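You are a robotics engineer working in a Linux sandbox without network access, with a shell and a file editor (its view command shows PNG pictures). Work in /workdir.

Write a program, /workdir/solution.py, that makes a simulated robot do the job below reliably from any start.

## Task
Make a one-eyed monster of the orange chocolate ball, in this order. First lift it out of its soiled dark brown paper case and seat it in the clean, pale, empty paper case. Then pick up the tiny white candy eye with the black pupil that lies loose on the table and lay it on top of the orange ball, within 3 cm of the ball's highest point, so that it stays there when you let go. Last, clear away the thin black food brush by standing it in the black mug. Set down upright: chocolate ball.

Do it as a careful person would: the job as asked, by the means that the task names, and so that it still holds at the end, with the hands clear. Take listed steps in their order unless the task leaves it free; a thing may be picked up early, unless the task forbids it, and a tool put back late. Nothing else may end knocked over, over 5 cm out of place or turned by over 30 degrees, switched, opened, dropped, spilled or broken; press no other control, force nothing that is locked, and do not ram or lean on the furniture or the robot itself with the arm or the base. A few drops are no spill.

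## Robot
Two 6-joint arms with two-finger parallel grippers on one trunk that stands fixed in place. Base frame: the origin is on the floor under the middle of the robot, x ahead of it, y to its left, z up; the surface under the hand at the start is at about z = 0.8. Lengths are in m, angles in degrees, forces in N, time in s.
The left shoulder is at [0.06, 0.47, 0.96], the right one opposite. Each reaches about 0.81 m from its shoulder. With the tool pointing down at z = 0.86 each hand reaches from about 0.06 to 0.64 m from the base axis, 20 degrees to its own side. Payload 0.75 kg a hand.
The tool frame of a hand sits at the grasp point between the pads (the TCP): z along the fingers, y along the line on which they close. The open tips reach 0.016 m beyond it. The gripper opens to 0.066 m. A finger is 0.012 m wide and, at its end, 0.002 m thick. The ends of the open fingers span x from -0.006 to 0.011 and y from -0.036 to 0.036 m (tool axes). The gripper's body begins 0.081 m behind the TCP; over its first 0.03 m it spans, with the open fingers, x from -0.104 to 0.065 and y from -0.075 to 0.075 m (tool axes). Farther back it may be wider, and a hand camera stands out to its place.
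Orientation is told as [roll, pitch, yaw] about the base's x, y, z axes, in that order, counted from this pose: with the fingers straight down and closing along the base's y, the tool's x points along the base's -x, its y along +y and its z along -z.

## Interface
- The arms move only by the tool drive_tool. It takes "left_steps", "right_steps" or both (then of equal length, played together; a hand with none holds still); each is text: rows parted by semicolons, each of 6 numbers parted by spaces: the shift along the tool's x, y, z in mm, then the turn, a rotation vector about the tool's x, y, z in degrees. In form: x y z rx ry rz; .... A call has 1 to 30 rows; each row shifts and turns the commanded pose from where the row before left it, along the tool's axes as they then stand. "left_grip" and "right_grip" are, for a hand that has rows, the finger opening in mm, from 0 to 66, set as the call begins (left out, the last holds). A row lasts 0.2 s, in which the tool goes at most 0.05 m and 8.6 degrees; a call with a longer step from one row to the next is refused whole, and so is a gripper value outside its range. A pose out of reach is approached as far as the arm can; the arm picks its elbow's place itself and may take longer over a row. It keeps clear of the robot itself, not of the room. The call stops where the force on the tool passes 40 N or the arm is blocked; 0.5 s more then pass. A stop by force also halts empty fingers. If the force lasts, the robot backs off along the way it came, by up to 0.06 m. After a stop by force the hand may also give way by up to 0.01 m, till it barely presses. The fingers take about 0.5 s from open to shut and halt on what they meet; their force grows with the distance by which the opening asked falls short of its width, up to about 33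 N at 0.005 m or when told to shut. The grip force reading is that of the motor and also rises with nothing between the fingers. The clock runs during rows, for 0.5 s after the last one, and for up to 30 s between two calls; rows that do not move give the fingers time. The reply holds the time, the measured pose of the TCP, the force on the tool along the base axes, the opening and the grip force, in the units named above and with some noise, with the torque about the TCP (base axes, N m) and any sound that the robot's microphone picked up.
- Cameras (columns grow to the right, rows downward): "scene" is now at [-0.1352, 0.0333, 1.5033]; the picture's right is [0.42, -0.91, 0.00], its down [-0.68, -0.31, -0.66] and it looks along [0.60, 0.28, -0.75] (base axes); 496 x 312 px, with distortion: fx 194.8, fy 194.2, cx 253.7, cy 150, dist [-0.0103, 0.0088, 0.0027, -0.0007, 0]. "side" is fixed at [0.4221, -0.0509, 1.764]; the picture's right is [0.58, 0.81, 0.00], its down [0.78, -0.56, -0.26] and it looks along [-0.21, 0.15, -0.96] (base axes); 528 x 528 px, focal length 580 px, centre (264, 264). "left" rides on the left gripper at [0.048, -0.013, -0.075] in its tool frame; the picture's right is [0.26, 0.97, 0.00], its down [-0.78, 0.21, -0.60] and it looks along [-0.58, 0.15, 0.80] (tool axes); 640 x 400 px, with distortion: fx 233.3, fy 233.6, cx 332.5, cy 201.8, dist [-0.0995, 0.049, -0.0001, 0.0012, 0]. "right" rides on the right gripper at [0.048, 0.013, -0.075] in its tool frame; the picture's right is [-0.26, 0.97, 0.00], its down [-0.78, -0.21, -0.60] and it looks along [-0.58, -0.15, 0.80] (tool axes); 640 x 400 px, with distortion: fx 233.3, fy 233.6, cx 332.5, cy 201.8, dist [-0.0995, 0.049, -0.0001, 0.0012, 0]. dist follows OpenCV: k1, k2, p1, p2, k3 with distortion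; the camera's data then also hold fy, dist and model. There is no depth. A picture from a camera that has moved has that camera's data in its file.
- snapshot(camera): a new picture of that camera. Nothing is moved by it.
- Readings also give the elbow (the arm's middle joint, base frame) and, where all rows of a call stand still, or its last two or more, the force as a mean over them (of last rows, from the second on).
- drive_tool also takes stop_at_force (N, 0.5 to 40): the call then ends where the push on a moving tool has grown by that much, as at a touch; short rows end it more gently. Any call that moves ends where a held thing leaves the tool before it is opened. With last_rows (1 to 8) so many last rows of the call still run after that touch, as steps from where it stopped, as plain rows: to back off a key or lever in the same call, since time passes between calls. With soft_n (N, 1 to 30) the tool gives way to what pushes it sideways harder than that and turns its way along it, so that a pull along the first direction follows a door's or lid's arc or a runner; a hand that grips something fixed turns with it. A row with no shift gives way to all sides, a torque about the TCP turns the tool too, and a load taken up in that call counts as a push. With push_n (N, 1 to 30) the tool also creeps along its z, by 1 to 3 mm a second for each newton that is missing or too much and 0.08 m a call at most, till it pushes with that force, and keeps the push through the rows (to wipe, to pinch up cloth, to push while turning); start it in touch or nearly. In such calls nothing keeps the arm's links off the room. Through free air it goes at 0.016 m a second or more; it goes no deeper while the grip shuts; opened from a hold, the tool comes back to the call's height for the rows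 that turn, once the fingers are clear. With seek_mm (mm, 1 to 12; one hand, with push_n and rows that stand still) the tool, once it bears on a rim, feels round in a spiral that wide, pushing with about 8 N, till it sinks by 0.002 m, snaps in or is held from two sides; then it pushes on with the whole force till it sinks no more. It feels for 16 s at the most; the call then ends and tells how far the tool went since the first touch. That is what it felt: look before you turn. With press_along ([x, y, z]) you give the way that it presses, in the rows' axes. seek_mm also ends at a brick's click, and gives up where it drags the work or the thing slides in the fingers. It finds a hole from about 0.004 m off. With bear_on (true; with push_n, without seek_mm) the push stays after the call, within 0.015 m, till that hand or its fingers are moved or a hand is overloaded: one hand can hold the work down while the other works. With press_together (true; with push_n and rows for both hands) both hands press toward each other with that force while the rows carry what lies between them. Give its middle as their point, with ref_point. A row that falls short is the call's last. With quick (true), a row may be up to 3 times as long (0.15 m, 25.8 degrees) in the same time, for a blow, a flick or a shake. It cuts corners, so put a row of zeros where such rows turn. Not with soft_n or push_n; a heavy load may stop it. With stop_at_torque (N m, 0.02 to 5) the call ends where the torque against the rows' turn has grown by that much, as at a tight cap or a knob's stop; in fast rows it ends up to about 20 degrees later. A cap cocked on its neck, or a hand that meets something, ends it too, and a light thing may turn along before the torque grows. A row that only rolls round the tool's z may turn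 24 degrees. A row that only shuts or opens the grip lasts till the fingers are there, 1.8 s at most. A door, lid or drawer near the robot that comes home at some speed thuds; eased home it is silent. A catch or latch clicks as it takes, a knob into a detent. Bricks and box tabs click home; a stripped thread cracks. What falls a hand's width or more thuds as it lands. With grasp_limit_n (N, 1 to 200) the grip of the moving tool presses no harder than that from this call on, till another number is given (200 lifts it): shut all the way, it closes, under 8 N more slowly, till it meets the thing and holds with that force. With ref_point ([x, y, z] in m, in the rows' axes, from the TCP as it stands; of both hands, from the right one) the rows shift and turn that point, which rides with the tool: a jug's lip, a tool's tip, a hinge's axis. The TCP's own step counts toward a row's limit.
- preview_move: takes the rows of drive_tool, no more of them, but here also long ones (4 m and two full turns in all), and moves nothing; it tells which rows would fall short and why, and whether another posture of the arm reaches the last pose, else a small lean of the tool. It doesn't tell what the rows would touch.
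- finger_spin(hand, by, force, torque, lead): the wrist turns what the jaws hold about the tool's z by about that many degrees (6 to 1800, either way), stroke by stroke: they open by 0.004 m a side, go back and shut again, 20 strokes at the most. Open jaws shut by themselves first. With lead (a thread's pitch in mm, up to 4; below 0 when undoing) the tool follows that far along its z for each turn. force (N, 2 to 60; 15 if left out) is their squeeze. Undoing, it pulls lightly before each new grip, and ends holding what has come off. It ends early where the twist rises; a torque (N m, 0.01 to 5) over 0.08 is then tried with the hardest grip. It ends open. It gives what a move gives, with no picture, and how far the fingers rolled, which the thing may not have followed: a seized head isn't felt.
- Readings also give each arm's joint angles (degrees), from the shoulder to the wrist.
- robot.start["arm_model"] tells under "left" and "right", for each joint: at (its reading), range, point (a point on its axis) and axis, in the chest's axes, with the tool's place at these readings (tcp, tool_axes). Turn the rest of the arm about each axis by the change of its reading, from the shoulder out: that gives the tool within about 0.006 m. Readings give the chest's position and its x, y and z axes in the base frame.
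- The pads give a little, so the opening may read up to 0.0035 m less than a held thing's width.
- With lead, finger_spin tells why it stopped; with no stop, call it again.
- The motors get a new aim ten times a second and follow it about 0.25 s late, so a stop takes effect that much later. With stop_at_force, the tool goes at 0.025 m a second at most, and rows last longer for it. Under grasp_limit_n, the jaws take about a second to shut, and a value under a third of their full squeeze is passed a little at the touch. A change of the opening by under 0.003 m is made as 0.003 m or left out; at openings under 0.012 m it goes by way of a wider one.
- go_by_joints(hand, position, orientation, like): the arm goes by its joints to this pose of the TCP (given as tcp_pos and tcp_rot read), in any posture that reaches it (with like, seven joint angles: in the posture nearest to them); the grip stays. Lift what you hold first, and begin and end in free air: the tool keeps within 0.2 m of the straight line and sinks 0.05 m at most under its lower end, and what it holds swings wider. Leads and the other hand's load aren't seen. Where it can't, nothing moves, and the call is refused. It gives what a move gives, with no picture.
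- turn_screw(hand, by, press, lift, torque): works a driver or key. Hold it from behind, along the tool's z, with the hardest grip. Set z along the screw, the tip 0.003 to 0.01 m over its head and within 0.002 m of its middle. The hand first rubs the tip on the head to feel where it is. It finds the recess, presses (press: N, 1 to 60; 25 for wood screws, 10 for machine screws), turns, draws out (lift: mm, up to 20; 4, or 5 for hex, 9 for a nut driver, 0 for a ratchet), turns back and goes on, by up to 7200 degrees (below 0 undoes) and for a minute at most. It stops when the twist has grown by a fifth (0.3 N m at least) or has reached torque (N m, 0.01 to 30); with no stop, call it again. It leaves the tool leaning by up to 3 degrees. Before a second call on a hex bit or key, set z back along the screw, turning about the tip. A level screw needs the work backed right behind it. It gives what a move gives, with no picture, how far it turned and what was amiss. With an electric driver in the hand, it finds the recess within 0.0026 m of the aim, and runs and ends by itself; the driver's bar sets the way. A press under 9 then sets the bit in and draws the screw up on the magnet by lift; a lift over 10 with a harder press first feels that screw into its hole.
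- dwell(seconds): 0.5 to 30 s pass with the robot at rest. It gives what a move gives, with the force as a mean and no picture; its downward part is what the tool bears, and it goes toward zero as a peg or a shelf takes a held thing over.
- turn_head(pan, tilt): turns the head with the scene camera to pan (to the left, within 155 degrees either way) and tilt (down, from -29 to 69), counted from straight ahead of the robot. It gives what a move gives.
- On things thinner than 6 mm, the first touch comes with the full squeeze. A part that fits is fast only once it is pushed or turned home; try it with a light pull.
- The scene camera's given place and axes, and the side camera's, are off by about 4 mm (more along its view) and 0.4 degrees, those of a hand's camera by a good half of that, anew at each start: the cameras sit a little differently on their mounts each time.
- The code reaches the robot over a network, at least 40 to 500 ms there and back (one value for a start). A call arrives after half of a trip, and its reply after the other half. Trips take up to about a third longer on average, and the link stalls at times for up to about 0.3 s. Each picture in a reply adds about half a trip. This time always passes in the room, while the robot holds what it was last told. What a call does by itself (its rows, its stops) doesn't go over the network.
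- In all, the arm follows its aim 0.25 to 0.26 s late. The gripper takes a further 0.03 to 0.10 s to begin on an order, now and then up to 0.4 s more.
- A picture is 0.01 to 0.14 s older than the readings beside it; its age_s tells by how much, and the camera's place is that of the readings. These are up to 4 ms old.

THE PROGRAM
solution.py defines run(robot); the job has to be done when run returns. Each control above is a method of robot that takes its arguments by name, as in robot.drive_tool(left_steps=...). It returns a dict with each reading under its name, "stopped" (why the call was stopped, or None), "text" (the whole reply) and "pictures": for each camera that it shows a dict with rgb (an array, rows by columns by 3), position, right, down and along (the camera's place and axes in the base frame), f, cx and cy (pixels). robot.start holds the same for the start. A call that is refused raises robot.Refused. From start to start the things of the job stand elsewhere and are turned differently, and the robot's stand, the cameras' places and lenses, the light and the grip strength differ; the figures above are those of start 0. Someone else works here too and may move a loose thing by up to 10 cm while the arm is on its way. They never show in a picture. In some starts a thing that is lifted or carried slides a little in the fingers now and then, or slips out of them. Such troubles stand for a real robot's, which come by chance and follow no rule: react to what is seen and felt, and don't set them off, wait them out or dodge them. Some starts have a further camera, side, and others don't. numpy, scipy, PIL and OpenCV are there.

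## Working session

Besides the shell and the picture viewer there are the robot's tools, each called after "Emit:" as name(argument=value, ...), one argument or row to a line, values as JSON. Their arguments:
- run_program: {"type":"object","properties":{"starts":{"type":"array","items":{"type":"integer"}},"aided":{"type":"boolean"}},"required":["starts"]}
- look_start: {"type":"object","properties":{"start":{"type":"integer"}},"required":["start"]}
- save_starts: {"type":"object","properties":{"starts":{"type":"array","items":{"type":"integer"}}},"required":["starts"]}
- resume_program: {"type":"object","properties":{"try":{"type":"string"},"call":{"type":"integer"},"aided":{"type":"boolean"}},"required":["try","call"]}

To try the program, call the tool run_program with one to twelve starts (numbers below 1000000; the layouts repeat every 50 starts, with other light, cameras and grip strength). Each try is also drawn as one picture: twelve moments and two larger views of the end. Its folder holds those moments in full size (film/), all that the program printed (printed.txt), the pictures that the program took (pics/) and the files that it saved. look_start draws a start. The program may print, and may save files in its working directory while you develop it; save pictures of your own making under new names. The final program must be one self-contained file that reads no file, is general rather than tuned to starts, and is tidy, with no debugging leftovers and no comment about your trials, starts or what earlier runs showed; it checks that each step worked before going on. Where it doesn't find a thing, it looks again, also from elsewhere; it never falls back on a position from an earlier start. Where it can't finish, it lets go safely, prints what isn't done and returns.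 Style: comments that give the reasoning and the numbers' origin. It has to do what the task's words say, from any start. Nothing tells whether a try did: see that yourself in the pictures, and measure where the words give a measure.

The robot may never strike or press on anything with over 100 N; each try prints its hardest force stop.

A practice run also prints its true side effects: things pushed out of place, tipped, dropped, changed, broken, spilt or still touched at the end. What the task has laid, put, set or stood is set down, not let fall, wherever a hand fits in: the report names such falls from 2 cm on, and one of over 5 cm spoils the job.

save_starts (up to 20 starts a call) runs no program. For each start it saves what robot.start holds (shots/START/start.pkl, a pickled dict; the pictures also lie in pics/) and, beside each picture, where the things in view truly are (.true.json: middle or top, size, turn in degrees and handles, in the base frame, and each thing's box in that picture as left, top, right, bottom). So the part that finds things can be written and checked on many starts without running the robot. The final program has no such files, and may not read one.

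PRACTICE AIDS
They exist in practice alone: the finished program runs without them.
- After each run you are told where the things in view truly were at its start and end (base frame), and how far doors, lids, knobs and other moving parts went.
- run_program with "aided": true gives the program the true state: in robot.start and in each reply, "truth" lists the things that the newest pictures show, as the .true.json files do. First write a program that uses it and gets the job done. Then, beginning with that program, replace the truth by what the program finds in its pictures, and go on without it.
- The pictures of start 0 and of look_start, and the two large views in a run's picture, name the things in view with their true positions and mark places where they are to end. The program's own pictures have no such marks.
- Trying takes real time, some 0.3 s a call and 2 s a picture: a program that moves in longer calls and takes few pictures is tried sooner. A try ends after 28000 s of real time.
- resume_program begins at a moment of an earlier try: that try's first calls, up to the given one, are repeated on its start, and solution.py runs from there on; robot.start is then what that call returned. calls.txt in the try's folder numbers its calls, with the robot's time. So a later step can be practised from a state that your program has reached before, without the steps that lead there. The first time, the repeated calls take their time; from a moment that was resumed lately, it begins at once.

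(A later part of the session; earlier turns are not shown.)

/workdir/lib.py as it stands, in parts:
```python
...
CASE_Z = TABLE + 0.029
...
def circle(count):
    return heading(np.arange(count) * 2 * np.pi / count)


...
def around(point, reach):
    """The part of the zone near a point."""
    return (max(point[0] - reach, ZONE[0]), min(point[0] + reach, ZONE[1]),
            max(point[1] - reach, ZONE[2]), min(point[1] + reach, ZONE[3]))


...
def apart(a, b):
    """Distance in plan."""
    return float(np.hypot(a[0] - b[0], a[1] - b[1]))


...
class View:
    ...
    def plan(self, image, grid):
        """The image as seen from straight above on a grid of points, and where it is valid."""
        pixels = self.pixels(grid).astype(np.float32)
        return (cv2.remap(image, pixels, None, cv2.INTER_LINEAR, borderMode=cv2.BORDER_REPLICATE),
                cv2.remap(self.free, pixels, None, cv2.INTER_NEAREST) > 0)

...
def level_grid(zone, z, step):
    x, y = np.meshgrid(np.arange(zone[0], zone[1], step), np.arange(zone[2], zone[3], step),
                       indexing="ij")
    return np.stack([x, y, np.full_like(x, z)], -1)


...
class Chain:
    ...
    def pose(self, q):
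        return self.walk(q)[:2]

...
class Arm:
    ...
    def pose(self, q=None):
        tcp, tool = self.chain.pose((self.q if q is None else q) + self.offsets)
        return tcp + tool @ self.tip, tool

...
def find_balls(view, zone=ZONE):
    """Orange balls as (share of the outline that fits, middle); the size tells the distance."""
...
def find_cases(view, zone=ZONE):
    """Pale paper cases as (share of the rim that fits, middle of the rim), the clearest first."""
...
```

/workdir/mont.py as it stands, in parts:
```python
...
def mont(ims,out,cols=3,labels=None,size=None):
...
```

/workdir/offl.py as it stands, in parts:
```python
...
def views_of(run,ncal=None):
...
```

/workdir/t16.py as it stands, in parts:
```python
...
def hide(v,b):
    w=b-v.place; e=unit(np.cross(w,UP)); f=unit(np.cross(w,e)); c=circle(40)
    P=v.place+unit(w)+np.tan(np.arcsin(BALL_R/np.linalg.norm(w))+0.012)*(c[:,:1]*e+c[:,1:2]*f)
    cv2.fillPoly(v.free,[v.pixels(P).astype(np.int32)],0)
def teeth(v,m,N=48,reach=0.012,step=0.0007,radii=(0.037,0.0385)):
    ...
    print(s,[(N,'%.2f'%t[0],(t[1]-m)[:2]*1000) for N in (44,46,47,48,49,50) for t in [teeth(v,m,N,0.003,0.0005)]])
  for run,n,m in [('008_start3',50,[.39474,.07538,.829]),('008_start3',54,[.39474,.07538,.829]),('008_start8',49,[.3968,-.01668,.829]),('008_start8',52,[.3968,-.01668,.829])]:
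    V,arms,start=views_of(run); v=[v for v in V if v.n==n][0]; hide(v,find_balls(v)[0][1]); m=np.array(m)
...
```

View /workdir/pics/a.png

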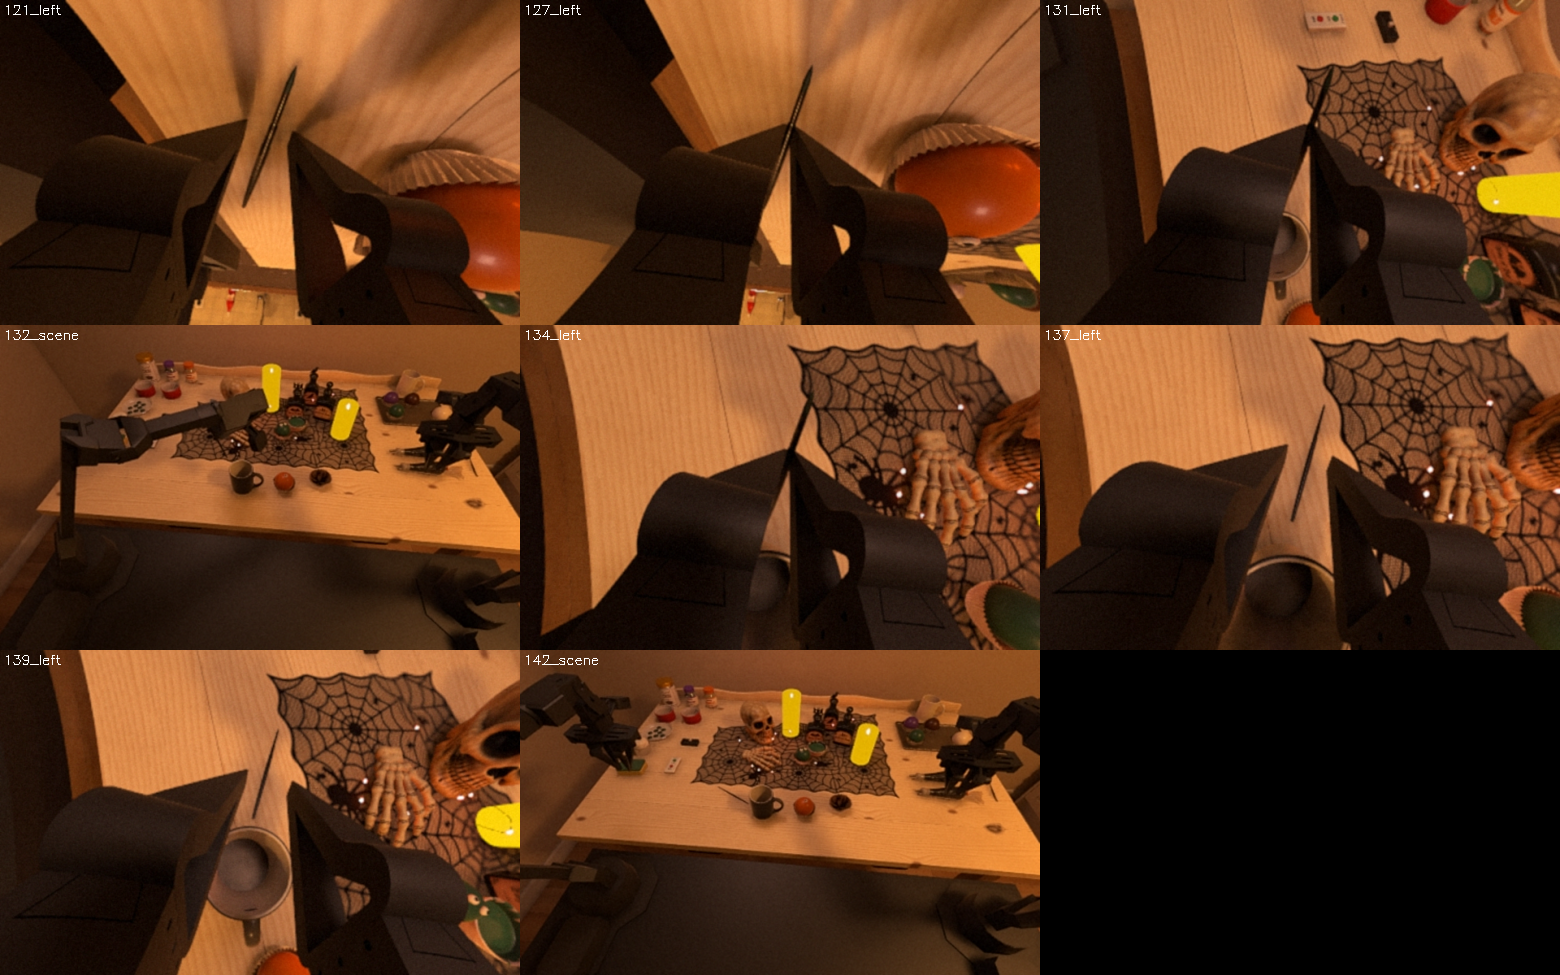

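```bash
cd /workdir && cat > t17.py <<'EOF'
from t16 import *
ims=[]
for run,ns,m in [('008_start3',(50,54,56,60),[.39474,.07538,.829]),('008_start8',(49,52,54,58),[.3968,-.01668,.829])]:
  V,arms,start=views_of(run); print([v.n for v in V][14:30])
  for v in V[14:]:
    if not (34<=v.n<=62): continue
    b=find_balls(v); m=np.array(m)
    if b: hide(v,b[0][1])
    if apart(v.arm.pose(v.q)[0],m)>0.15: continue
    s,c,S,ok=teeth(v,m,50,0.010); 
    S2=S.copy(); i=np.unravel_index(S.argmax(),S.shape); yy,xx=np.indices(S.shape); S2[np.hypot(yy-i[0],xx-i[1])<5]=0
    print(run,v.n,(v.arm.pose(v.q)[0]-m)*1000,'coh %.2f/%.2f second %.2f'%(s,ok,S2.max()),(c-m)[:2]*1000,[(round(a,2),(p-m)[:2]*1000) for a,p in find_cases(v,around(m,0.1))])
    p,o=v.plan(v.rgb,level_grid(around(m,0.06),CASE_Z,0.0004)); p[~o]*=.4; cv2.circle(p,(150,150),96,(0,255,0),1)
    if ok>0.2: ims+=[np.clip(p*1.3,0,255).astype(np.uint8),np.repeat(np.clip(S/s*255,0,255).astype(np.uint8)[...,None],3,2)]
mont(ims,'pics/a.png',8,size=(200,200))
EOF
python t17.py
```

```text
[35, 37, 41, 44, 46, 48, 50, 54, 56, 60, 64, 66, 72, 74, 76]
008_start3 35 [-12.7  -23.18  66.39] coh 0.44/1.00 second 0.35 [1.9 0.5] [(np.float64(0.63), array([-0.01, -0.08]))]
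008_start3 50 [ 1.29  2.69 41.56] coh 0.23/0.46 second 0.18 [4.  0.5] [(np.float64(0.27), array([6.64, 1.85]))]
008_start3 54 [ 2.19  2.79 29.77] coh 0.26/0.46 second 0.19 [4.  0.5] []
008_start3 56 [ 2.57  2.33 11.36] coh 0.28/0.48 second 0.24 [3.3 0.5] []
008_start3 60 [-11.81 -21.79  80.75] coh 0.28/0.58 second 0.17 [ 1.9 -0.2] []
[35, 37, 40, 43, 45, 47, 49, 52, 54, 58, 61, 63, 69, 71, 73, 76]
008_start8 35 [-13.04 -16.77  71.21] coh 0.50/1.00 second 0.30 [-0.2 -0.2] [(np.float64(0.79), array([ 0.08, -0.11]))]
008_start8 37 [  16.57 -136.59   67.9 ] coh 0.06/0.16 second 0.06 [-0.2 -7.9] []
008_start8 40 [  35.73 -121.95   17.82] coh 0.03/0.15 second 0.03 [ -8.6 -10. ] []
008_start8 43 [  34.52 -121.07   -1.22] coh 0.00/0.00 second 0.00 [-10. -10.] []
008_start8 45 [  34.36 -120.89   -1.72] coh 0.00/0.01 second 0.00 [ -9.3 -10. ] []
008_start8 47 [  34.54 -121.14   40.27] coh 0.13/0.23 second 0.11 [-0.2 -0.2] [(np.float64(0.26), array([ -4.9 , -25.33]))]
008_start8 49 [ 1.98  1.54 41.58] coh 0.25/0.47 second 0.16 [-0.2  0.5] [(np.float64(0.34), array([-1.56,  1.73]))]
008_start8 52 [ 0.2   1.65 20.36] coh 0.23/0.43 second 0.16 [-0.2  1.2] []
008_start8 54 [0.35 2.14 0.63] coh 0.24/0.42 second 0.16 [-0.2  1.2] []
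008_start8 58 [-12.12 -15.87  75.11] coh 0.37/0.61 second 0.26 [-1.6  1.2] []
```

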